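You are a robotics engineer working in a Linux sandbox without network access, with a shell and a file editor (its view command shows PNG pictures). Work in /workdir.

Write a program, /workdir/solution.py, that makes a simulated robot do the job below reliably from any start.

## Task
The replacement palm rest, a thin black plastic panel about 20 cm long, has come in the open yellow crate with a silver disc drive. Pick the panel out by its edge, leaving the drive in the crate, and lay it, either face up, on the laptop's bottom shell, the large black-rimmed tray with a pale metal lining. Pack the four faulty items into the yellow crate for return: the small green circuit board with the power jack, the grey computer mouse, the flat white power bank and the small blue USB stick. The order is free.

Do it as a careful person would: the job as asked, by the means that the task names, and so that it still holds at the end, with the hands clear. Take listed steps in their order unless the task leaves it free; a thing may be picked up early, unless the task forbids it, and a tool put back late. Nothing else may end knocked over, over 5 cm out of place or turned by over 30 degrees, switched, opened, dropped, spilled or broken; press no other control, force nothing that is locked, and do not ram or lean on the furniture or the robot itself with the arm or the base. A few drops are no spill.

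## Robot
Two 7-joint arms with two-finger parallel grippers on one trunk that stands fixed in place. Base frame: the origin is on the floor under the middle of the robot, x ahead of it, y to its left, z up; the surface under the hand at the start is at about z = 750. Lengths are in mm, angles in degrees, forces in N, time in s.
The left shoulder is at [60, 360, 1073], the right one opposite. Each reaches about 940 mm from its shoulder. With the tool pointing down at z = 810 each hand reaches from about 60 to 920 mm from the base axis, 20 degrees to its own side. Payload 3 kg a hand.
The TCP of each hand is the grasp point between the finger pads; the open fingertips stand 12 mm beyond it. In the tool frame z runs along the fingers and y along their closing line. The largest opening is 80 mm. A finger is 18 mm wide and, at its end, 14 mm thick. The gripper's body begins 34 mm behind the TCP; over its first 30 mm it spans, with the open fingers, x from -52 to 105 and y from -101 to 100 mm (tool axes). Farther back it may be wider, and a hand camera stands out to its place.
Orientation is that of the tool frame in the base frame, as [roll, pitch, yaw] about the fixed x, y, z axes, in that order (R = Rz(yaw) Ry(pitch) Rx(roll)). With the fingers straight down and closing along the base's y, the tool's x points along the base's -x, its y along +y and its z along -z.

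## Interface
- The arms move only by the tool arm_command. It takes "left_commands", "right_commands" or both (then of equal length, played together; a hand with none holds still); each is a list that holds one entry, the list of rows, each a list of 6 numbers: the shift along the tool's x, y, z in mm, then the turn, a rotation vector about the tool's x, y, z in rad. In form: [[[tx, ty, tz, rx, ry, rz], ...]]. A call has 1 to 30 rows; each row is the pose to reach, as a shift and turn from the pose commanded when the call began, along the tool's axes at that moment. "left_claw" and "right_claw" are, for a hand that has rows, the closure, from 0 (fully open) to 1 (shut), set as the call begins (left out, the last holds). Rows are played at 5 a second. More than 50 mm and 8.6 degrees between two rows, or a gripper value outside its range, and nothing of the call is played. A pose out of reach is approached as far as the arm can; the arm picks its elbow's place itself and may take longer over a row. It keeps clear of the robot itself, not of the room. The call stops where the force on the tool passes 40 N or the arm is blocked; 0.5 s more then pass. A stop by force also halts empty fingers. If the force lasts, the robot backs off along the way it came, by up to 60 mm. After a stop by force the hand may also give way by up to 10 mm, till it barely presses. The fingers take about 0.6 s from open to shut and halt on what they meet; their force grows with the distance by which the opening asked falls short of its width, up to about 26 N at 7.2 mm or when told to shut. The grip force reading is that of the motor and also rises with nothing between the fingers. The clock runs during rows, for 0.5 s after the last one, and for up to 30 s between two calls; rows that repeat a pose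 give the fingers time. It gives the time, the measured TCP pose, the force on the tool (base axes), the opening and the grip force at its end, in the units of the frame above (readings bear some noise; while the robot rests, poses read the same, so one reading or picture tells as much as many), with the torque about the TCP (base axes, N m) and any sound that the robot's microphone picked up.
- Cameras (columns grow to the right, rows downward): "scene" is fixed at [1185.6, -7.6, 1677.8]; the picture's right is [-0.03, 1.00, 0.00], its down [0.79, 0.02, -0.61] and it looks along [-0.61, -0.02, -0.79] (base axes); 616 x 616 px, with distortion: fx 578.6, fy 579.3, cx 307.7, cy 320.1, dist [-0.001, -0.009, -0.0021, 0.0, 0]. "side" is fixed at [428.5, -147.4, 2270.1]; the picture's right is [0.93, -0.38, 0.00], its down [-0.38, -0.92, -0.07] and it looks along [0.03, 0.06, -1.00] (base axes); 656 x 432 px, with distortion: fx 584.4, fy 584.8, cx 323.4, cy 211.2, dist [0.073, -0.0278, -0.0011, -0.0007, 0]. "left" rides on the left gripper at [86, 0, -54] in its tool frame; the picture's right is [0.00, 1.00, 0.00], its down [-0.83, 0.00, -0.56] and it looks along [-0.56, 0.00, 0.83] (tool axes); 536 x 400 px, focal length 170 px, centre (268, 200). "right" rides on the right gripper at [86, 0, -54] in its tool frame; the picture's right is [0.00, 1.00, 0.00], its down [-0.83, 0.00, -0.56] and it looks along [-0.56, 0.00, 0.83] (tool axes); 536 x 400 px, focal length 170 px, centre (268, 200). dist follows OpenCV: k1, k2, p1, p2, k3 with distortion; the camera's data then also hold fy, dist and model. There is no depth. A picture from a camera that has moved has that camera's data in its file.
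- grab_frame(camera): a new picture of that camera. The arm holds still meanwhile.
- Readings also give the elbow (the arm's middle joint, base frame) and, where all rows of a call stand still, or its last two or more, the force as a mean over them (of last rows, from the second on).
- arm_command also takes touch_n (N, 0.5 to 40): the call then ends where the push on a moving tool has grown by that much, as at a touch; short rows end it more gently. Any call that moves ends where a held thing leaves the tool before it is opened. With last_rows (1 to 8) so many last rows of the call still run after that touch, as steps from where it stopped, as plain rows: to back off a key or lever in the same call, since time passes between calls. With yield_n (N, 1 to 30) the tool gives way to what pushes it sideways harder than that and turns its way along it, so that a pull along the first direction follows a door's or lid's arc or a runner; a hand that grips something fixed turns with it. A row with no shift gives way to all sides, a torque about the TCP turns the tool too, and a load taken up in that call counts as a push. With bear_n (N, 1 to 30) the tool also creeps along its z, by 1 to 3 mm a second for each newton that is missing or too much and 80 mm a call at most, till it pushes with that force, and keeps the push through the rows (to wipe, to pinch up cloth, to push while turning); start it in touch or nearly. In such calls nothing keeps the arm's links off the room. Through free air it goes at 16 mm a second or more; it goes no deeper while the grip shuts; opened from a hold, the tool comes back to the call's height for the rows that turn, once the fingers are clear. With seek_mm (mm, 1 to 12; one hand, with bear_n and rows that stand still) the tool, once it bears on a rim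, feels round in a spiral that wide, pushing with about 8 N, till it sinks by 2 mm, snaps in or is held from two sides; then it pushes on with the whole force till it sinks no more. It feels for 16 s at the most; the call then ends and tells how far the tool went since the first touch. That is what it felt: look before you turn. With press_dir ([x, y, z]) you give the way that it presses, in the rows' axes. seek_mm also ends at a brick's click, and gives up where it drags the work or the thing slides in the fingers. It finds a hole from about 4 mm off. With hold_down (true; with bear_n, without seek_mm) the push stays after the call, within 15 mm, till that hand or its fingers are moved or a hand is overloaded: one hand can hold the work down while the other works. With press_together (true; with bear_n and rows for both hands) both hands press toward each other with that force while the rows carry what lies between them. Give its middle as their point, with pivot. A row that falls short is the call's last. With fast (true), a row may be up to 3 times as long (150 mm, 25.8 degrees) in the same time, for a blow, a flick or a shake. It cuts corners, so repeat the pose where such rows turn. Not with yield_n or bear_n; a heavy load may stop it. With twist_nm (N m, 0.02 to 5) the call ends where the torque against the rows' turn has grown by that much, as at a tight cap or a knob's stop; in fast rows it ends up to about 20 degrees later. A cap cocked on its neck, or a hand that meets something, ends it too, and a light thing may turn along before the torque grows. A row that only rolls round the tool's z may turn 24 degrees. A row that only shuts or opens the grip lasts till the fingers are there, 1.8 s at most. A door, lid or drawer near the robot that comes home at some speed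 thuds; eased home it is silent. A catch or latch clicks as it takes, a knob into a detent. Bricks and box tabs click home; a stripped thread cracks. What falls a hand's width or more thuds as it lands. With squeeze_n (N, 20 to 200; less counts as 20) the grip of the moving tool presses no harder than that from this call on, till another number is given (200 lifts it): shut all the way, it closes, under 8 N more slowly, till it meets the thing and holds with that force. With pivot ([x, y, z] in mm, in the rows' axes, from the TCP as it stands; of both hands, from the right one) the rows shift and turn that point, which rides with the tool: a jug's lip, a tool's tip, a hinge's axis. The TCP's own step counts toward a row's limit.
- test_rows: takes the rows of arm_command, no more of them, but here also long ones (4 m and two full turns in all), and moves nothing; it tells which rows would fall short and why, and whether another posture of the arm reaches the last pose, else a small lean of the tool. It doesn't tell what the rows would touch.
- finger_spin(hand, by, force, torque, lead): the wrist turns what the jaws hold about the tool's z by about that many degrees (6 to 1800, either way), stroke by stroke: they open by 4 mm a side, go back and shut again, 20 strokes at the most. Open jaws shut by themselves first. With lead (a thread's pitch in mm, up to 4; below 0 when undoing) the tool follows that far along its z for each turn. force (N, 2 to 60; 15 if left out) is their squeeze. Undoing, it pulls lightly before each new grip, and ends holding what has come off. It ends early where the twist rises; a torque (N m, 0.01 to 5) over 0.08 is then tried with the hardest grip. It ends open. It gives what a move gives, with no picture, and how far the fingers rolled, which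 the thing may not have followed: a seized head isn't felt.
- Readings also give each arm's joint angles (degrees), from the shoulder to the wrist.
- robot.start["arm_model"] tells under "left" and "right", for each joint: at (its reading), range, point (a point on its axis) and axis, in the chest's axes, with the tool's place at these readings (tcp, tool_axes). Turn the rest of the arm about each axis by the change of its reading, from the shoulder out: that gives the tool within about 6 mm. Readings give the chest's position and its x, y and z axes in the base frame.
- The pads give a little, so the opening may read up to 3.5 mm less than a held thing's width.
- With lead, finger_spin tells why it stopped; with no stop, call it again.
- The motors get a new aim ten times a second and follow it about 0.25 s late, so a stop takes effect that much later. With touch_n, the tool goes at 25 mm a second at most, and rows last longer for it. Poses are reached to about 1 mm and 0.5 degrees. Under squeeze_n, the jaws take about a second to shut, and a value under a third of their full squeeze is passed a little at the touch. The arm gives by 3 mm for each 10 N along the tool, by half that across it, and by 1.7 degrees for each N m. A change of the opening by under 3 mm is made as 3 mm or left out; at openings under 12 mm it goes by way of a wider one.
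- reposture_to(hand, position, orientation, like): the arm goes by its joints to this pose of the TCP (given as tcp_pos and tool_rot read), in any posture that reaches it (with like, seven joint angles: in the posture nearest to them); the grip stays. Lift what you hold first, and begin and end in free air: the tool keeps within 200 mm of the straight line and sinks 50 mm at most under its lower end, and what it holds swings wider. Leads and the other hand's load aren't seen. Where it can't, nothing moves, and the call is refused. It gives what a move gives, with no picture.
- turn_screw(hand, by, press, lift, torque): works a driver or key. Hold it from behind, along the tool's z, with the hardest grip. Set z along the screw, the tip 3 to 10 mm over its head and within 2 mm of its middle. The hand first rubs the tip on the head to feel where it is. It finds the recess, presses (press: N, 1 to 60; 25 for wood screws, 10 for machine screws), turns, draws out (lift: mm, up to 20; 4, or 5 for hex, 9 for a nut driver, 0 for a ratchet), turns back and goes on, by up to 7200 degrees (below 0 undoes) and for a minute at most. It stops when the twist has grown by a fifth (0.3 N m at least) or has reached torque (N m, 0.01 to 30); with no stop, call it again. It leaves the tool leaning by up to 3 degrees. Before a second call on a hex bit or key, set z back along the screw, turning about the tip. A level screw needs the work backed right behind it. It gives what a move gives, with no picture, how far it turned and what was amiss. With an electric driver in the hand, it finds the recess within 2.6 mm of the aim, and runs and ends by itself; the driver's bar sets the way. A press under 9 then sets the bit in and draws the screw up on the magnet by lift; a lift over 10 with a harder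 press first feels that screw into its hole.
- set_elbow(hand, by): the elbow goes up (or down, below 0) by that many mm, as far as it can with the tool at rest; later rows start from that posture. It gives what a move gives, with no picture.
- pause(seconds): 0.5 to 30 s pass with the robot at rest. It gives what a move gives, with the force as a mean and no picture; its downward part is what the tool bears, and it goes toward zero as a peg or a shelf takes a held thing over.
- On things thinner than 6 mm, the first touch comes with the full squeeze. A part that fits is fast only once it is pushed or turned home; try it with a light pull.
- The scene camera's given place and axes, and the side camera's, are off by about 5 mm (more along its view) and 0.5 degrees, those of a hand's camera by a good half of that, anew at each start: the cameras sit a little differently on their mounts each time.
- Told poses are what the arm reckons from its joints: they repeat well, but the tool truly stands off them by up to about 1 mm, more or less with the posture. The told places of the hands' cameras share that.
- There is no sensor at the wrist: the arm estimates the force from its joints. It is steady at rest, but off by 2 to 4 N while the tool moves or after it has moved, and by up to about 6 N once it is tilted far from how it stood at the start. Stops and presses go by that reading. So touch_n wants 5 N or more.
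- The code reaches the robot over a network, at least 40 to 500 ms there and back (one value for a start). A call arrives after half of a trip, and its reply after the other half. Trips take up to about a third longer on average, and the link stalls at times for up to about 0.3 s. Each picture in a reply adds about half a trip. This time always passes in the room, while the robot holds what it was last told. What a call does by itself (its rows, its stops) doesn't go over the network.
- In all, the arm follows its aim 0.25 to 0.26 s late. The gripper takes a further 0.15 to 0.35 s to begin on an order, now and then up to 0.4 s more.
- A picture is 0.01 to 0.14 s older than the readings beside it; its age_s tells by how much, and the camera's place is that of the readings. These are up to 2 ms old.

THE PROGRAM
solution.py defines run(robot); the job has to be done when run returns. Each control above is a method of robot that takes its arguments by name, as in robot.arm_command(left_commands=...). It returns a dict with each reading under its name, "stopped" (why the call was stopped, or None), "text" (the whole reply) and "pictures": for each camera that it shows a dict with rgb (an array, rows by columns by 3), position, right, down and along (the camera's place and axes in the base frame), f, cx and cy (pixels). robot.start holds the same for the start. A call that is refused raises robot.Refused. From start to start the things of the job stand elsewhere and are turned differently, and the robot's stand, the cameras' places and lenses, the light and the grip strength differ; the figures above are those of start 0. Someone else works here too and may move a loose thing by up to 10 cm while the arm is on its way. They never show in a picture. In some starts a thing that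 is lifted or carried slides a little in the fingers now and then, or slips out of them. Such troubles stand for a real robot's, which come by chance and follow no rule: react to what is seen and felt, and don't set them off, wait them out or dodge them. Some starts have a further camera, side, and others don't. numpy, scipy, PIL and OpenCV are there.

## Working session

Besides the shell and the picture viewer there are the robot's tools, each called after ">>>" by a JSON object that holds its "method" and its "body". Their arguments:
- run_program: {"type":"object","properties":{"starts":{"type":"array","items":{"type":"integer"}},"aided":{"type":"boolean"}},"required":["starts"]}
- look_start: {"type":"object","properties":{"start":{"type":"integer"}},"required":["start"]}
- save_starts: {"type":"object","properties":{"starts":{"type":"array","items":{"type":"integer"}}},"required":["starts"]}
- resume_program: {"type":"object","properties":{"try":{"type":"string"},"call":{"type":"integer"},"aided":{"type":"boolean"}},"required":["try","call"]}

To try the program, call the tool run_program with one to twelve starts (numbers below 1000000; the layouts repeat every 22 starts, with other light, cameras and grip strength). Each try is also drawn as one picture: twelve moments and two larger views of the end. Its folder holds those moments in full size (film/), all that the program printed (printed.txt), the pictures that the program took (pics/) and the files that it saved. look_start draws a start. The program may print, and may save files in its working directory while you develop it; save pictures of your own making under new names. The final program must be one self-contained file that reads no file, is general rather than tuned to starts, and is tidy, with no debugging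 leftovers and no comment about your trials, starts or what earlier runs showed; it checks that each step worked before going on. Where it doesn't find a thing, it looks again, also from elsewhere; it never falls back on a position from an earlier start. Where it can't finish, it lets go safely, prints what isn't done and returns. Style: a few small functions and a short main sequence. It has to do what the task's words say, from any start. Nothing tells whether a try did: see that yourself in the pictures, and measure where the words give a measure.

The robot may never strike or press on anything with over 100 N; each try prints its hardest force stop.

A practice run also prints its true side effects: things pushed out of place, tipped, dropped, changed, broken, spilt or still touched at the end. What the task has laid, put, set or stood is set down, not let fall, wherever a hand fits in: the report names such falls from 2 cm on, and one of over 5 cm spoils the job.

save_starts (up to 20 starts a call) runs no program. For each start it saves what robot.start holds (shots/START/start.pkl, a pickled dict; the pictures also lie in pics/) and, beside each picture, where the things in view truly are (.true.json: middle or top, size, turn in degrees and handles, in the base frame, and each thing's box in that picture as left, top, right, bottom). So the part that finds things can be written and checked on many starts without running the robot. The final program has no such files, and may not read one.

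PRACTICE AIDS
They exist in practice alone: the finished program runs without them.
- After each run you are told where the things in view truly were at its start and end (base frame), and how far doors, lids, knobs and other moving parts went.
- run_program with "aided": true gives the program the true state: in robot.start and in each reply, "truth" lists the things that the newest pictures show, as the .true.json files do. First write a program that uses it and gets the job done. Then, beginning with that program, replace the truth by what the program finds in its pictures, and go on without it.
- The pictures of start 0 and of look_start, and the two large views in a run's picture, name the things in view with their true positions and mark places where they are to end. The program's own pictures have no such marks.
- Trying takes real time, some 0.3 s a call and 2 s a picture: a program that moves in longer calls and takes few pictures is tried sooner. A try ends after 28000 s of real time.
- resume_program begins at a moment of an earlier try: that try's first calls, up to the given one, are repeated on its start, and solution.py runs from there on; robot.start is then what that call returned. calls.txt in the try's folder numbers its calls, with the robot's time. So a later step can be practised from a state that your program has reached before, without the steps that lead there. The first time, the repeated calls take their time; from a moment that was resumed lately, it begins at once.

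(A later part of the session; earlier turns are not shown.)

```bash
cd /workdir && dev/lg 019_start6 | grep -n -A16 "find_panel" | head -30 | cut -c1-160; grep -h "drive tray" runs/019_start6/log.txt | cut -c1-120; for r in 16 6 5 0; do echo == $r; dev/lg 019_start$r | grep -e "'panel'" -e find_panel -e PRINT -e "'drive'" -e INHAND -e take_panel| cut -c1-150 | head -${N:-16}; done
```

```text
33: 58.8 72 #35 find_panel (([409.6, -1.2, 881.5, 0. , 0. , -0.2]), (64.8), ([410, 0, 881], 180, 0))
34- 58.8 72 #35 find_shape ('drive', ([406.5, -9.2, 6.8]), 0.95, ([406, -8, 890], -173, 0), 'pic', 12)
35- 58.8 75 #35 best_ways (1085, 9, ((9.6), 5.3, 'right', False))
36- 66.4 79 #36 arm l 5 [ 464.7 119.8 1239.9] [-180. -0. 85.] w 80.0 F [1, -0.4, -1.4] q [ 9 -17 18 111 5 85 -69] 
37- 69.7 84 #37 arm l 14 [ 329.7 570. 1239.6] [-180. 0. 180.] w 80.0 F [0.9, -1.8, 0.1] q [-27 -39 -8 130 -5 89 -33] 
38- 73.1 87 #38 arm r 14 [ 444.8 -130.1 1117.5] [ 90. -0. -170.] w 80.0 F [-6.2, -4, -0.5] q [ 22 -9 -19 144 83 93 -46] 
39- 75.3 90 #39 arm r 6 [ 445.5 -130.8 1117.4] [ 90. -0. -170.] w 32.2 F [-6.4, -3.1, -0.3] q [ 22 -9 -19 144 83 93 -46] 
40- 77.1 92 #40 arm r 6 [ 446.3 -131.5 909.8] [ 90. 0. -170.] w 32.2 F [-5.8, -3.8, -0.6] q [ 19 24 -16 139 87 98 -73] 
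41- 80.5 95 #41 arm r 10 [439.2 -91.1 878.9] [ 90. 0. -170.] w 32.2 F [-7.2, -2.2, 0.6] q [ 23 28 -14 138 92 96 -75] 
42- 82.8 98 #42 arm r 6 [439.1 -91.1 879.3] [ 90. 0. -170.] w 8.8 F [-7.1, -1.9, 2.6] q [ 23 28 -14 138 92 96 -75] 
43- 82.8 98 #42 INHAND palm rest [13.3 2.4 94.7] tilt 0
44- 87.2 104 #43 truth moved palm rest [410, 0, 881] -> [449, -19, 874] 171.0 23
45- 87.2 104 #43 truth moved parts bin [454, 16, 812] -> [455, 23, 812] -99.0 0
46- 87.2 104 #43 truth moved disc drive [406, -8, 890] -> [449, 34, 862] 172.0 23
47- 87.2 104 #43 arm r 19 [ 464.8 -107.1 907.9] [ 112. -4. -180.] w 8.8 F [-4.1, -1.1, -4.9] q [ 28 11 -15 144 92 68 -58] 
48- 91.9 115 #44 truth moved palm rest [449, -19, 874] -> [450, -8, 851] 171.0 65
49- 91.9 115 #44 truth moved disc drive [449, 34, 862] -> [451, 47, 804] 171.0 47
--
84: 145.2 187 #73 find_panel (([ 633.8, -20.6, 845.1, -168.3, 60.8, 9. ]), (14.3), ([781, 4, 786], 177, 2))
85- 152.5 193 #74 arm l 16 [ 698.8 -47. 1027.2] [-180. -1. -24.] w 80.0 F [0.9, -1, 0] q [ 4 52 50 62 -38 80 -156] 
86- 154.9 197 #76 arm l 9 [ 696.4 -45.6 1152. ] [180. -2. -24.] w 80.0 F [0.1, -0.7, 0.2] q [ 21 56 44 26 -37 102 -165] 
87: 154.9 199 #76 find_panel (([ 682.5, 103.2, 862.1, 50.2, 71.3, -138.6]), (15.9), ([781, 4, 786], 177, 2))
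88- 154.9 201 #76 REFUSED reposture_to it found no way there; nothing moved
89- 154.9 201 #76 REFUSED reposture_to it found no way there; nothing moved
90- 154.9 202 #76 REFUSED reposture_to it found no way there; nothing moved
91- 154.9 202 #76 REFUSED reposture_to it found no way there; nothing moved
92- 154.9 202 #76 REFUSED reposture_to it found no way there; nothing moved
93- 162.8 207 #77 rep l 0 [ 656.9 149.9 1119.5] [-180. -20. -180.] w 80.0 F [0.7, -1.5, -1.5] q [ 35 31 -26 68 17 103 11] like [ 43. 35. -34. 81. 22. 90. 6.] 
94- 164.2 208 #78 arm l 4 [ 657.7 149.6 1011.6] [-180. -20. 180.] w 80.0 F [1.1, -0.2, -0.3] q [ 36 32 -24 81 17 89 9] 
95- 164.2 209 #79 find_shape ('panel', ([805., 2., -3.]), 0.25, ([781, 4, 786], 177, 2), 'pic', 20)
  87.2  104 #43       truth moved disc drive tray [402.0, -19.0, 889.0] -> [443.0, 24.0, 865.0] None None
  91.9  115 #44       truth moved disc drive tray [443.0, 24.0, 865.0] -> [444.0, 40.0, 811.0] None None
  96.4  124 #45       truth moved disc drive tray [444.0, 40.0, 811.0] -> [439.0, 16.0, 759.0] None None
== 16
 60.0 88 #34 find_panel (([396.5, -43.7, 829.7, -0.5, -63.6, 13.2]), (33.0), ([395, -44, 832], -167, 63))
 77.8 112 #40 find_panel (([396.3, -43.9, 830.3, -0.1, -63.5, 13. ]), (35.9), ([395, -44, 832], -167, 63))
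 77.8 113 #40 find_shape ('drive', ([378.5, -52.1, 13. ]), 0.53, ([359, -56, 804], -167, 52), 'pic', 14)
 148.1 185 #71 find_panel (([407.8, -41.9, 835.3, -0.4, -73.9, 13.3]), (30.8), ([405, -42, 837], -167, 72))
 166.0 204 #77 find_panel (([407.7, -41.9, 835.9, 0.3, -73.8, 12.7]), (35.0), ([405, -42, 837], -167, 72))
 166.0 204 #77 find_shape ('drive', ([401.8, -48.3, 12.7]), 0.63, ([390, -50, 813], -167, 72), 'pic', 22)
 189.9 221 #84 INHAND palm rest [-0. -3.1 77.6] tilt 73
 193.8 228 #85 take_panel (([77.5, 0. ]), ([-1., 0.]))
 214.7 257 #94 PRINT Setback: the panel is not seen on the shell
 231.3 272 #107 find_panel (([663.7, 23.7, 858.8, 95.7, -1.1, -91.7]), (24.5), ([781, -40, 786], -89, 0))
 239.5 279 #110 find_panel (([669.1, -52.8, 856.3, 93.6, -0.3, -91.4]), (13.8), ([781, -40, 786], -89, 0))
 250.3 289 #115 find_shape ('panel', ([755., -48., 92.]), 0.3, ([781, -40, 786], -89, 0), 'pic', 27)
 250.3 289 #115 find_shape ('panel', ([760., -32., 0.]), 0.22, ([781, -40, 786], -89, 0), 'pic', 27)
 259.1 296 #119 find_shape ('panel', ([228., 82., 90.]), 0.24, ([781, -40, 786], -89, 0), 'pic', 28)
 259.1 296 #119 find_shape ('panel', ([229., 97., 90.]), 0.23, ([781, -40, 786], -89, 0), 'pic', 28)
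 268.9 303 #123 find_shape ('panel', ([ 822., -480., 0.]), 0.16, ([781, -40, 786], -89, 0), 'pic', 29)
== 6
 58.8 72 #35 find_panel (([409.6, -1.2, 881.5, 0. , 0. , -0.2]), (64.8), ([410, 0, 881], 180, 0))
 58.8 72 #35 find_shape ('drive', ([406.5, -9.2, 6.8]), 0.95, ([406, -8, 890], -173, 0), 'pic', 12)
 82.8 98 #42 INHAND palm rest [13.3 2.4 94.7] tilt 0
 96.4 124 #45 take_panel (([ 30. , -90.3]), ([-0.2, 1. ]))
 105.0 138 #49 INHAND palm rest [12.7 4.8 94.6] tilt 27
 117.5 154 #54 PRINT Setback: the panel is not seen on the shell
 145.2 187 #73 find_panel (([ 633.8, -20.6, 845.1, -168.3, 60.8, 9. ]), (14.3), ([781, 4, 786], 177, 2))
 154.9 199 #76 find_panel (([ 682.5, 103.2, 862.1, 50.2, 71.3, -138.6]), (15.9), ([781, 4, 786], 177, 2))
 164.2 209 #79 find_shape ('panel', ([805., 2., -3.]), 0.25, ([781, 4, 786], 177, 2), 'pic', 20)
 164.2 209 #79 find_shape ('panel', ([798., 111., 0.]), 0.26, ([781, 4, 786], 177, 2), 'pic', 20)
 172.7 217 #83 find_shape ('panel', ([231., 72., 91.]), 0.28, ([781, 4, 786], 177, 2), 'pic', 21)
 172.7 218 #83 find_shape ('panel', ([219., 82., 0.]), 0.4, ([781, 4, 786], 177, 2), 'pic', 21)
 182.6 229 #87 find_shape ('panel', ([ 230., -134., 90.]), 0.31, ([781, 4, 786], 177, 2), 'pic', 22)
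 182.6 229 #87 find_shape ('panel', ([ 230., -160., 90.]), 0.25, ([781, 4, 786], 177, 2), 'pic', 22)
 191.7 241 #91 find_shape ('panel', ([493.1, 557.7, 91. ]), 0.08, ([781, 4, 786], 177, 2), 'pic', 23)
 191.7 242 #91 find_shape ('panel', ([480., 546., 0.]), 0.13, ([781, 4, 786], 177, 2), 'pic', 23)
== 5
 67.3 75 #35 find_panel (([360.7, -49.5, 881.5, -0. , 0. , -0.2]), (63.4), ([360, -50, 881], -180, 0))
 67.3 75 #35 find_shape ('drive', ([357.6, -57.5, 6.8]), 0.95, ([356, -58, 890], -173, 0), 'pic', 12)
 92.8 101 #41 INHAND palm rest [-75.5 -1.2 78.9] tilt 0
 109.4 129 #44 take_panel (([77.5, 75. ]), ([-1., 0.]))
 120.2 145 #49 INHAND palm rest [-77.9 -4.1 76.9] tilt 38
 133.0 159 #56 find_shape ('panel', ([778.1, -41.9, 4. ]), 0.32, ([740, -42, 786], -85, 0), 'pic', 13)
 133.0 159 #56 find_shape ('panel', ([749.1, -42.1, 4. ]), 0.48, ([740, -42, 786], -85, 0), 'pic', 13)
 145.2 170 #65 PRINT Setback: the crate is not to be seen
 155.2 180 #74 PRINT Setback: the crate is not to be seen
 165.3 189 #83 PRINT Setback: the crate is not to be seen
 175.5 199 #92 PRINT Setback: the crate is not to be seen
 185.8 207 #101 PRINT Setback: the crate is not to be seen
 206.3 225 #110 INHAND usb stick [11.9 0.3 20.7] tilt 0
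 284.2 306 #142 INHAND power jack board [-0.1 0.5 10.1] tilt 0
 341.0 361 #164 INHAND power bank [-28.4 -0.3 5.4] tilt 0
 383.2 403 #181 INHAND computer mouse [-25.4 1.4 -9.1] tilt 0
== 0
 72.6 86 #34 find_panel (([458.5, -50.3, 881.5, 0. , 0. , -0.2]), (58.3), ([460, -50, 881], 180, 0))
 72.6 86 #34 find_shape ('drive', ([455.4, -58.2, 6.8]), 0.94, ([456, -58, 890], -173, 0), 'pic', 12)
 100.7 113 #41 INHAND palm rest [ 9.8 1.3 100.4] tilt 0
 117.8 144 #44 take_panel (([ 45. , -90.3]), ([-0.3, 0.9]))
 130.1 161 #48 INHAND palm rest [ 8.8 -1.9 100. ] tilt 154
 131.6 164 #49 INHAND palm rest [ 8.8 -5.2 99.3] tilt 155
 149.0 188 #56 find_shape ('panel', ([ 825., -109., 0.]), 0.19, ([853, 23, 785], -92, 178), 'pic', 13)
 149.0 189 #56 find_shape ('panel', ([ 807., -106., 1.]), 0.19, ([853, 23, 785], -92, 178), 'pic', 13)
 149.0 189 #56 PRINT Setback: the panel is not seen on the shell
 151.8 192 #58 find_shape ('panel', ([ 825., -109., 0.]), 0.19, ([853, 23, 785], -92, 178), 'pic', 14)
 151.8 193 #58 find_shape ('panel', ([ 807., -106., 0.]), 0.19, ([853, 23, 785], -92, 178), 'pic', 14)
 186.1 227 #75 find_panel (([742.6, 10.5, 831. , 136.2, -2.5, -24.2]), (13.4), ([853, 23, 785], -92, 178))
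 195.4 240 #78 find_panel (([ 774.4, 47.7, 792.1, -2.4, -19.8, -119.9]), (14.6), ([853, 23, 785], -92, 178))
 206.5 252 #83 find_shape ('panel', ([818., 63., 0.]), 0.14, ([853, 23, 785], -92, 178), 'pic', 22)
 206.5 252 #83 find_shape ('panel', ([807., 62., 0.]), 0.15, ([853, 23, 785], -92, 178), 'pic', 22)
 216.5 262 #87 find_shape ('panel', ([261., 72., 89.]), 0.18, ([853, 23, 785], -92, 178), 'pic', 23)
```

```bash
cd /workdir; ls; wc -l src/*.py dev/*.py; cat mk; cat src/a_geom.py src/b_view.py src/c_find.py
```

```text
dev
mk
pics
runs
shots
solution.py
src
start0
v
  112 src/a_geom.py
   60 src/b_view.py
  172 src/c_find.py
   81 src/d_flat.py
  232 src/e_arm.py
  177 src/f_panel.py
  114 src/g_pack.py
  161 src/h_main.py
    7 dev/d.py
   36 dev/ds.py
   17 dev/e1.py
   13 dev/e2.py
   20 dev/env.py
   64 dev/hook.py
   81 dev/lib0.py
   11 dev/mont.py
   11 dev/off.py
   11 dev/t1.py
    6 dev/t10.py
   13 dev/t11.py
   10 dev/t12.py
   20 dev/t13.py
   19 dev/t14.py
   30 dev/t2.py
   26 dev/t3.py
   10 dev/t4.py
   13 dev/t5.py
   10 dev/t6.py
    9 dev/t7.py
   21 dev/t8.py
   16 dev/t9.py
   13 dev/tab.py
   27 dev/vis.py
 1623 total
#!/bin/bash
cd /workdir; cat "$@" > solution.py
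"""Lay the palm rest on the laptop shell and pack the four faulty items into the crate.

Lengths are in mm and angles in degrees, in the robot's base frame unless stated otherwise.
A pose is a 4 x 4 matrix; the geometry works on single poses and on arrays of them alike.
"""
import contextlib
import functools
import itertools
from dataclasses import dataclass, field

import cv2
import numpy as np
from numpy.linalg import inv, norm
from scipy import ndimage
from scipy.spatial.transform import Rotation

X, Y, Z = np.eye(3)
TABLE = 750.0


class Setback(Exception):
    """A step did not work."""


# ---------------------------------------------------------------- geometry

def unit(v):
    return v / norm(v, axis=-1, keepdims=True)


def grid(*axes):
    return np.stack(np.meshgrid(*axes, indexing='ij'), -1).astype(float)


def combinations(*axes):
    """All combinations of the given values, as one array for each of them."""
    return grid(*axes).reshape(-1, len(axes)).T


def turn(axis, angle):
    vectors = np.radians(angle)[..., None] * axis
    return Rotation.from_rotvec(vectors.reshape(-1, 3)).as_matrix().reshape(*vectors.shape, 3)


def pose(position=(0, 0, 0), axes=np.eye(3)):
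    T = np.zeros((*np.broadcast_shapes(np.shape(position)[:-1], np.shape(axes)[:-2]), 4, 4))
    T[..., :3, :3], T[..., :3, 3], T[..., 3, 3] = axes, position, 1
    return T


def shift(x=0, y=0, z=0):
    return pose(np.stack(np.broadcast_arrays(x, y, z), -1))


def spin(axis, angle):
    return pose(axes=turn(axis, angle))


def raised(T, height):
    """The pose moved straight up to that height, unless it is there already."""
    return shift(z=np.maximum(height - T[..., 2, 3], 0)) @ T


def apply(T, points):
    points = np.asarray(points, float)
    return points @ T[..., :3, :3].swapaxes(-1, -2) + (T[:3, 3] if T.ndim == 2 else T[..., None, :3, 3])


def nudge(step):
    """The pose of a shift and a rotation vector, six numbers in mm and degrees."""
    return pose(step[..., :3], turn(step[..., 3:], 1))


def offset(A, B):
    """The shift and rotation vector that lead from A to B, in A's axes."""
    D = inv(A) @ B
    turns = Rotation.from_matrix(D[..., :3, :3].reshape(-1, 3, 3)).as_rotvec(degrees=True)
    return np.concatenate([D[..., :3, 3], turns.reshape(D.shape[:-2] + (3,))], -1)


def blend(A, B, count):
    """That many even steps from A to B, along a new axis."""
    return A[..., None, :, :] @ nudge(offset(A, B)[..., None, :] * np.arange(1, count + 1)[:, None] / count)


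def path_through(keys, step, angle):
    """The poses on the way through the key poses, at most step mm and angle degrees apart."""
    legs = [keys[0][None]]
    for A, B in zip(keys, keys[1:]):
        legs.append(blend(A, B, int(max(norm(offset(A, B).reshape(2, 3), axis=1) / [step, angle])) + 1))
    return np.concatenate(legs)


def block(low, high, frame=np.eye(4)):
    """A solid between two corners in a frame: the pose of its middle, and its half sizes."""
    return frame @ pose(np.add(low, high) / 2), abs(np.subtract(high, low)) / 2


def clearance(poses, parts, solids):
    """For each pose of a body made of blocks along its axes, its least gap to the solids (by separating axes)."""
    middles, halves = np.array([T[:3, 3] for T, _ in parts]), np.array([half for _, half in parts])
    back, least = inv(poses), np.full(poses.shape[:-2], 50.0)
    for T, half in solids:
        beyond = abs(apply(inv(T), poses[..., :3, 3])) - half
        near = norm(beyond.clip(0), axis=-1) < norm(abs(middles) + halves, axis=1).max() + least
        local = back[near] @ T
        sides = local[:, :3, :3].swapaxes(1, 2)
        crossed = np.cross(np.eye(3)[:, None], sides[:, None]).reshape(-1, 9, 3)
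        axes = unit(np.concatenate([0 * sides + np.eye(3), sides, crossed], 1) + 1e-9)
        gaps = abs(axes @ (local[:, :3, 3:] - middles.T)) - abs(axes) @ halves.T - abs(axes @ local[:, :3, :3]) @ half[:, None]
        least[near] = np.minimum(least[near], gaps.max(1).min(1))
    return least

# ---------------------------------------------------------------- pictures

def edge_of(profile):
    """Where a row of brightness values falls most steeply, to a fraction of a pixel."""
    fall = -np.diff(ndimage.gaussian_filter1d(profile, 0.7))
    i = np.argmax(fall[1:-1]) + 1
    return i + 0.5 + 0.5 * (fall[i - 1] - fall[i + 1]) / min(fall[i - 1] - 2 * fall[i] + fall[i + 1], -1e-6)


def camera_mount(pictures):
    """How a hand's camera sits off its told place, from where it shows the open fingers' black pads."""
    grey = np.max([picture['rgb'] for picture in pictures], 0).mean(2)
    inner, top = [], []
    for half in (grey[:, 267::-1], grey[:, 268:]):
        column = 45 + int(edge_of(half[255:266, 45:85].mean(0)))
        top.append(228 + edge_of(half[228:266, column + 8:column + 18].mean(1)))
        inner.append(45.5 + edge_of(half[round(top[-1]) + 11:round(top[-1]) + 17, 45:85].mean(0)))
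    forward = 106 * (1 - 64.2 / np.mean(inner))
    mount = np.array([(inner[0] - inner[1]) * (106 - forward) / 340,
                      28.5 - (np.mean(top) - 199.5) * (97 - forward) / 170, forward, 0, 0, (top[0] - top[1]) / 3])
    return mount if np.all(abs(mount) < [10, 10, 18, 1, 1, 1.2]) else np.zeros(6)


class View:
    """A picture from a hand camera, with its place and its colours relative to the white bench mat."""

    def __init__(self, picture, mount):
        self.focal, self.centre = picture['f'], np.array([picture['cx'], picture['cy']]) - 0.5
        axes = np.column_stack([picture[k] for k in ('right', 'down', 'along')])
        self.pose = pose(picture['position'], axes) @ nudge(mount)
        self.eye = self.pose[:3, 3]
        rgb = np.asarray(picture['rgb'], np.float32)
        self.clear = np.ones(rgb.shape[:2], np.float32)
        self.clear[314:] = self.clear[238:, 140:212] = self.clear[238:, 324:396] = 0
        self.clear[270:, 70:212] = self.clear[270:, 324:466] = 0
        flat = (grid(*map(np.arange, rgb.shape[:2]))[..., ::-1] - self.centre) / self.focal
        self.rays = np.dstack([flat, np.ones(rgb.shape[:2])]) @ self.pose[:3, :3].T
        self.ground = self.eye + self.rays * (TABLE - self.eye[2]) / np.minimum(self.rays[..., 2:], -1e-3)
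        on_bench = (abs(self.ground[..., 0] - 650) < 450) & (abs(self.ground[..., 1]) < 600) & (self.clear > 0)
        pale = rgb[on_bench & (rgb.min(2) > 0.7 * rgb.max(2))]
        low, high = np.percentile(pale.sum(1), [60, 92])
        self.rgb = rgb / pale[(pale.sum(1) >= low) & (pale.sum(1) <= high)].mean(0)
        self.hue, self.sat, self.light = cv2.split(cv2.cvtColor(cv2.GaussianBlur(self.rgb, None, 0.6), cv2.COLOR_RGB2HSV))
        self.yellow = (abs(self.hue - 45) < 9) & (self.sat > 0.4) & (self.light > 0.15)
        self.dark = (self.light < 0.42) & (self.sat * self.light < 0.08)
        self.grey = (self.light < 0.85) & (self.sat < 0.2) | self.dark
        rimmed = ndimage.binary_fill_holes(cv2.morphologyEx(self.dark.astype(np.uint8), cv2.MORPH_CLOSE, np.ones((13, 13))))
        self.framed = rimmed & (self.sat < 0.2) | self.dark

    def project(self, points):
        local = (points - self.eye) @ self.pose[:3, :3]
        return self.centre + self.focal * local[..., :2] / np.maximum(local[..., 2:], 1e-3)

    def sample(self, image, points):
        pixels = np.clip(self.project(points), -9, 9999).astype(np.float32)
        rows = pixels.reshape(len(pixels), -1, 2)
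        values = cv2.remap(np.asarray(image, np.float32), rows, None, cv2.INTER_LINEAR)
        return values.reshape(pixels.shape[:-1] + image.shape[2:])


# ---------------------------------------------------------------- finding the crate and the panel

# Crate axes: x across, y toward the back wall, origin under its middle on the bench.
CRATE_X, CRATE_Y, CRATE_RIM, CRATE_FRONT, CRATE_FLOOR = 75.0, 117.5, 125.0, 66.0, 4.0
CRATE_CORNERS = np.vstack([grid([-71.5, 71.5], [-115, 115], [0]).reshape(-1, 3),
                           grid([-73.5, 73.5], [-116.3, 116.3], [CRATE_RIM]).reshape(-1, 3)])
# Panel axes: origin in the middle of the plain face; the other face has lips along -x and +y.
PANEL_X, PANEL_Y, PANEL_THICK, PANEL_LIP = 88.5, 101.3, 9.0, 13.0
PANEL_OUTLINE = np.array([[PANEL_X, -PANEL_Y], [PANEL_X, PANEL_Y], [-46, PANEL_Y], [-PANEL_X, 70], [-PANEL_X, -PANEL_Y]])
PANEL_CORNERS = np.vstack([np.c_[PANEL_OUTLINE, [0] * 5], np.c_[PANEL_OUTLINE, [PANEL_THICK] + [PANEL_LIP] * 4]])
PANEL_LIP_EDGES = np.array([[[85, 94.5, 12], [-45, 94.5, 12]], [[-77.5, 30, 12], [-77.5, -100, 12]]])


def border(start, end, outward, count, width=0):
    """Points along an edge, each with the way out of the body and the width of a strip of other colour inside it."""
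    return np.c_[np.linspace(start, end, count), np.tile([*unit(np.array(outward, float)), width], (count, 1))]


def crate_depth(crate, view):
    """For each pixel, the depth at which its ray first meets a wall of the crate."""
    start, rays = apply(inv(crate), view.eye), view.rays @ crate[:3, :3]
    depth = np.full(rays.shape[:2], 1e4)
    for axis, place, top in ((0, -CRATE_X, CRATE_RIM), (0, CRATE_X, CRATE_RIM), (1, CRATE_Y, CRATE_RIM), (1, -CRATE_Y, CRATE_FRONT)):
        far = (place - start[axis]) / (rays[..., axis] + 1e-9)
        hit = start + far[..., None] * rays
        meets = (far > 0) & (abs(hit[..., 1 - axis]) < (CRATE_Y, CRATE_X)[axis]) & (abs(hit[..., 2] - top / 2) < top / 2)
        depth = np.where(meets, np.minimum(far, depth), depth)
    return depth


def border_scores(views, layers, borders, places, turns, reach):
    """For many poses, how well a body's colour lies just inside its borders and the background just outside."""
    axes = turns.as_matrix().transpose(0, 2, 1)
    inner, outer = (places[:, None] + (borders[:, :3] + borders[:, 3:6] * step) @ axes for step in (-reach - borders[:, 6:], reach))
    scores = 0
    for view, layer in zip(views, layers):
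        body, _, gap, depth = view.sample(layer, inner).transpose(2, 0, 1)
        seen = (inner - view.eye) @ view.pose[:3, 2] < depth
        scores = scores + (seen * (body * view.sample(layer[..., 1], outer) - gap)).mean(1) / len(views)
    lowest = (places[:, 2:] + axes[..., 2] @ borders[:, :3].T).min(1)
    return scores - 0.01 * np.maximum(TABLE - 2 - lowest, 0)


def likely_poses(views, layers, borders, places, turns, spread, tribes=6, start=1.0):
    """Breed the best of many guessed poses, in several tribes; gives each tribe's best, the very best first."""
    random, layers = np.random.default_rng(0), [np.float32(layer) for layer in layers]
    for scale in np.geomspace(start, 0.12, int(12 * start)):
        scores = border_scores(views, layers, borders, places, turns, 2 + 22 * scale).reshape(tribes, -1)
        best = np.argsort(-scores)[:, :int(5 + 20 * scale)] + np.arange(tribes)[:, None] * scores.shape[1]
        found = [pose(places[i], turns[i].as_matrix()) for i in best[np.argsort(-scores.max(1)), 0]]
        parents = best[:, np.arange(250) % best.shape[1]].ravel()
        steps = random.normal(size=(tribes, 250, 6)) * spread * scale
        steps[:, :best.shape[1]] = 0
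        steps = steps.reshape(-1, 6)
        places, turns = places[parents] + steps[:, :3], Rotation.from_rotvec(steps[:, 3:], degrees=True) * turns[parents]
    return found


def silhouette(view, corners):
    """The edges that bound a convex body in a view, as pairs of corners."""
    hull = cv2.convexHull(view.project(corners).astype(np.float32), returnPoints=False)[:, 0]
    return np.c_[hull, np.roll(hull, -1)]


def edge_steps(view, image, ends, reach):
    """Along straight edges: points, their normals in the picture, and how far off and how strongly the image changes."""
    share = (np.arange(14)[:, None] + 0.5) / 14
    points = (ends[:, :1] * (1 - share) + ends[:, 1:] * share).reshape(-1, 3)
    side = np.repeat(view.project(ends[:, 1]) - view.project(ends[:, 0]), 14, 0)
    normals = unit(side @ [[0, -1], [1, 0]] + 1e-9)
    steps = np.arange(-reach - 1, reach + 1.1, 0.25)
    probes = (view.project(points)[:, None] + steps[:, None] * normals[:, None]).astype(np.float32)
    values = cv2.remap(image, probes, None, cv2.INTER_LINEAR)
    change = norm(values[:, 8:, 1:] - values[:, :-8, 1:], axis=2)
    peak = np.maximum(change - 0.7 * change.max(1, keepdims=True), 0) + 1e-9
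    strength = np.clip(change.max(1) / 0.2 - 0.3, 0, 1) * (values[..., 0].min(1) > 0.9)
    return points, normals, peak @ steps[4:-4] / peak.sum(1), strength * np.minimum(norm(side, axis=1) / 70, 1)


def fit_edges(views, images, depths, edges, T, free):
    """Move a body until its edges lie on those in the images; gives the pose and how much edge then fits per view."""
    moves = np.eye(6)[free]
    for reach in (4, 3, 2, 2, 1.5, 1.5):
        slopes, gaps, weights, nudged = [], [], [], [T @ nudge(move) @ inv(T) for move in moves]
        for view, image, depth in zip(views, images, depths):
            points, normals, gap, strength = edge_steps(view, image, apply(T, edges(view, T)), reach)
            shifts = view.project(np.array([apply(N, points) for N in nudged])) - view.project(points)
            slopes.append((shifts * normals).sum(2).T)
            gaps.append(gap)
            weights.append(strength * ((points - view.eye) @ view.pose[:3, 2] < view.sample(depth, points)))
        slope, gap, weight = map(np.concatenate, (slopes, gaps, weights))
        weight = weight / (1 + (gap / reach) ** 2) ** 2
        T = T @ nudge(np.linalg.solve(slope.T * weight @ slope + 0.05 * np.eye(len(free)), slope.T * weight @ gap) @ moves)
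    return T, weight.sum() / len(views)


def crate_edges(view, T):
    ends = CRATE_CORNERS[silhouette(view, apply(T, CRATE_CORNERS))]
    in_front = np.all(ends[..., 1] < 0, 1)
    ends[in_front & np.all(ends[..., 2] > 0, 1)] *= [0.8, 1, CRATE_FRONT / CRATE_RIM]
    return ends[~in_front | np.any(ends[..., 2] > 0, 1)]


def panel_edges(view, T):
    ends = PANEL_CORNERS[silhouette(view, apply(T, PANEL_CORNERS))]
    facing = unit(apply(inv(T), view.eye))[2] > 0.4
    return np.vstack([ends, PANEL_LIP_EDGES]) if facing else ends


def fit_crate(views, guess):
    images = [np.dstack([view.clear, 1.5 * np.clip((view.rgb[..., 1] - view.rgb[..., 2]) / view.light.clip(0.1), 0, 0.6)]) for view in views]
    depths = [1e4 * cv2.erode(np.float32(~view.framed), np.ones((5, 5))) for view in views]
    return fit_edges(views, images, depths, crate_edges, guess, [0, 1, 5])


def find_crate(views):
    """The pose and support of the open box whose outline parts yellow from the background in all views."""
    borders = [border([-50, 116, 125], [50, 116, 125], Y + Z, 6), border([-50, 115, 0], [50, 115, 0], Y - Z, 4),
               border([-50, -115, 66], [50, -115, 66], Z - Y, 6)]
    for s in (-1, 1):
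        borders += [border([73 * s, -95, 125], [73 * s, 95, 125], s * X + Z, 9), border([72 * s, -95, 0], [72 * s, 95, 0], s * X - Z, 5),
                    border([72 * s, 115, 25], [72 * s, 115, 100], s * X + Y, 3), border([72 * s, -115, 20], [72 * s, -115, 55], s * X - Y, 2)]
    layers = [np.dstack([view.yellow, ~(view.yellow | view.dark), 0.3 * ~(view.yellow | view.framed), 1e4 * view.clear]) * view.clear[..., None] for view in views]
    random = np.random.default_rng(0)
    places = random.uniform([200, -400, TABLE], [750, 400, TABLE], (9000, 3))
    turns = Rotation.from_euler('z', random.uniform(0, 360, 9000), degrees=True)
    guesses = likely_poses(views, layers, np.vstack(borders), places, turns, [14, 14, 0, 0, 0, 10])
    return max((fit_crate(views, guess @ spin(Z, half)) for guess in guesses[:3] for half in (0, 180)), key=lambda fit: fit[1])


def resting_poses(crate, count):
    """Random poses of the panel: lying on the crate's rim, or standing on an edge and leaning on a wall."""
    random = np.random.default_rng(0)
    flat = random.random(count) < 0.15
    tilt, quarter = np.where(flat, 0, random.uniform(35, 90, count)), random.integers(4, size=count)
    yaw = np.where(flat, random.uniform(0, 360, count), 90 * random.integers(4, size=count) + random.normal(0, 12, count))
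    turns = Rotation.from_euler('ZXZ', np.c_[yaw, tilt, 90 * quarter], degrees=True)
    turns = turns * Rotation.from_euler('x', 180 * random.integers(2, size=count), degrees=True)
    height = np.where(flat, CRATE_RIM + 2, np.where(quarter % 2, PANEL_X, PANEL_Y) * np.sin(np.radians(tilt)) + 4)
    places = np.c_[random.uniform(-140, 140, count), random.uniform(-160, 160, count), height]
    return apply(crate, places), Rotation.from_matrix(crate[:3, :3]) * turns


def find_panel(views, crate):
    """The pose and support of the thin plate whose outline parts black from the background in all views."""
    borders = np.vstack([border([88, -82, 5], [88, 82, 5], X, 9), border([-70, -101, 5], [70, -101, 5], -Y, 8),
                         border([-40, 101, 5], [70, 101, 5], Y, 7, 7), border([-88, -82, 5], [-88, 60, 5], -X, 8, 10),
                         border([-75, 80, 5], [-58, 92, 5], Y - X, 2, 8)])
    depths = [np.float32(crate_depth(crate, view)) for view in views]
    layers = [np.dstack([0.4 * view.framed + 0.6 * view.dark, ~view.framed, 0.5 * ~(view.framed | view.grey), depth]) * view.clear[..., None]
              for view, depth in zip(views, depths)]
    guesses = likely_poses(views, layers, borders, *resting_poses(crate, 18000), [8, 8, 6, 5, 5, 7])
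    images = [np.dstack([view.clear, np.sqrt(view.rgb)]) for view in views]

    def merit(fit):
        lowest = apply(fit[0], PANEL_CORNERS)[:, 2].min() - TABLE
        return fit[1] - 0.7 * np.clip(min(abs(lowest - 2), abs(lowest - CRATE_RIM)) - 5, 0, 15)

    fits = [fit_edges(views, images, depths, panel_edges, guess, range(6)) for guess in guesses]
    for _ in range(2):
        best = max(fits, key=merit)[0]
        twins = np.array([best @ pose(5 * Z) @ spin(Z, yaw) @ spin(X, flip) @ pose(-5 * Z) for yaw in (0, 90, 180, 270) for flip in (0, 180)])
        bred = likely_poses(views, layers, borders, twins[:, :3, 3], Rotation.from_matrix(twins[:, :3, :3]), [6, 6, 6, 3, 3, 3], 8, 0.5)
        fits += [fit_edges(views, images, depths, panel_edges, guess, range(6)) for guess in [*twins, *bred]]
    panel, support = max(fits, key=merit)
    middle = apply(panel, 4.5 * Z)
    if abs(panel[2, 2]) > 0.996 and abs(middle[2] - TABLE - CRATE_RIM - 4.5) < 7:
        level = Rotation.align_vectors([np.sign(panel[2, 2]) * Z], [panel[:3, 2]])[0].as_matrix() @ panel[:3, :3]
        panel = pose([*middle[:2], TABLE + CRATE_RIM + 4.5], level) @ pose(-4.5 * Z)
    return panel, support
```

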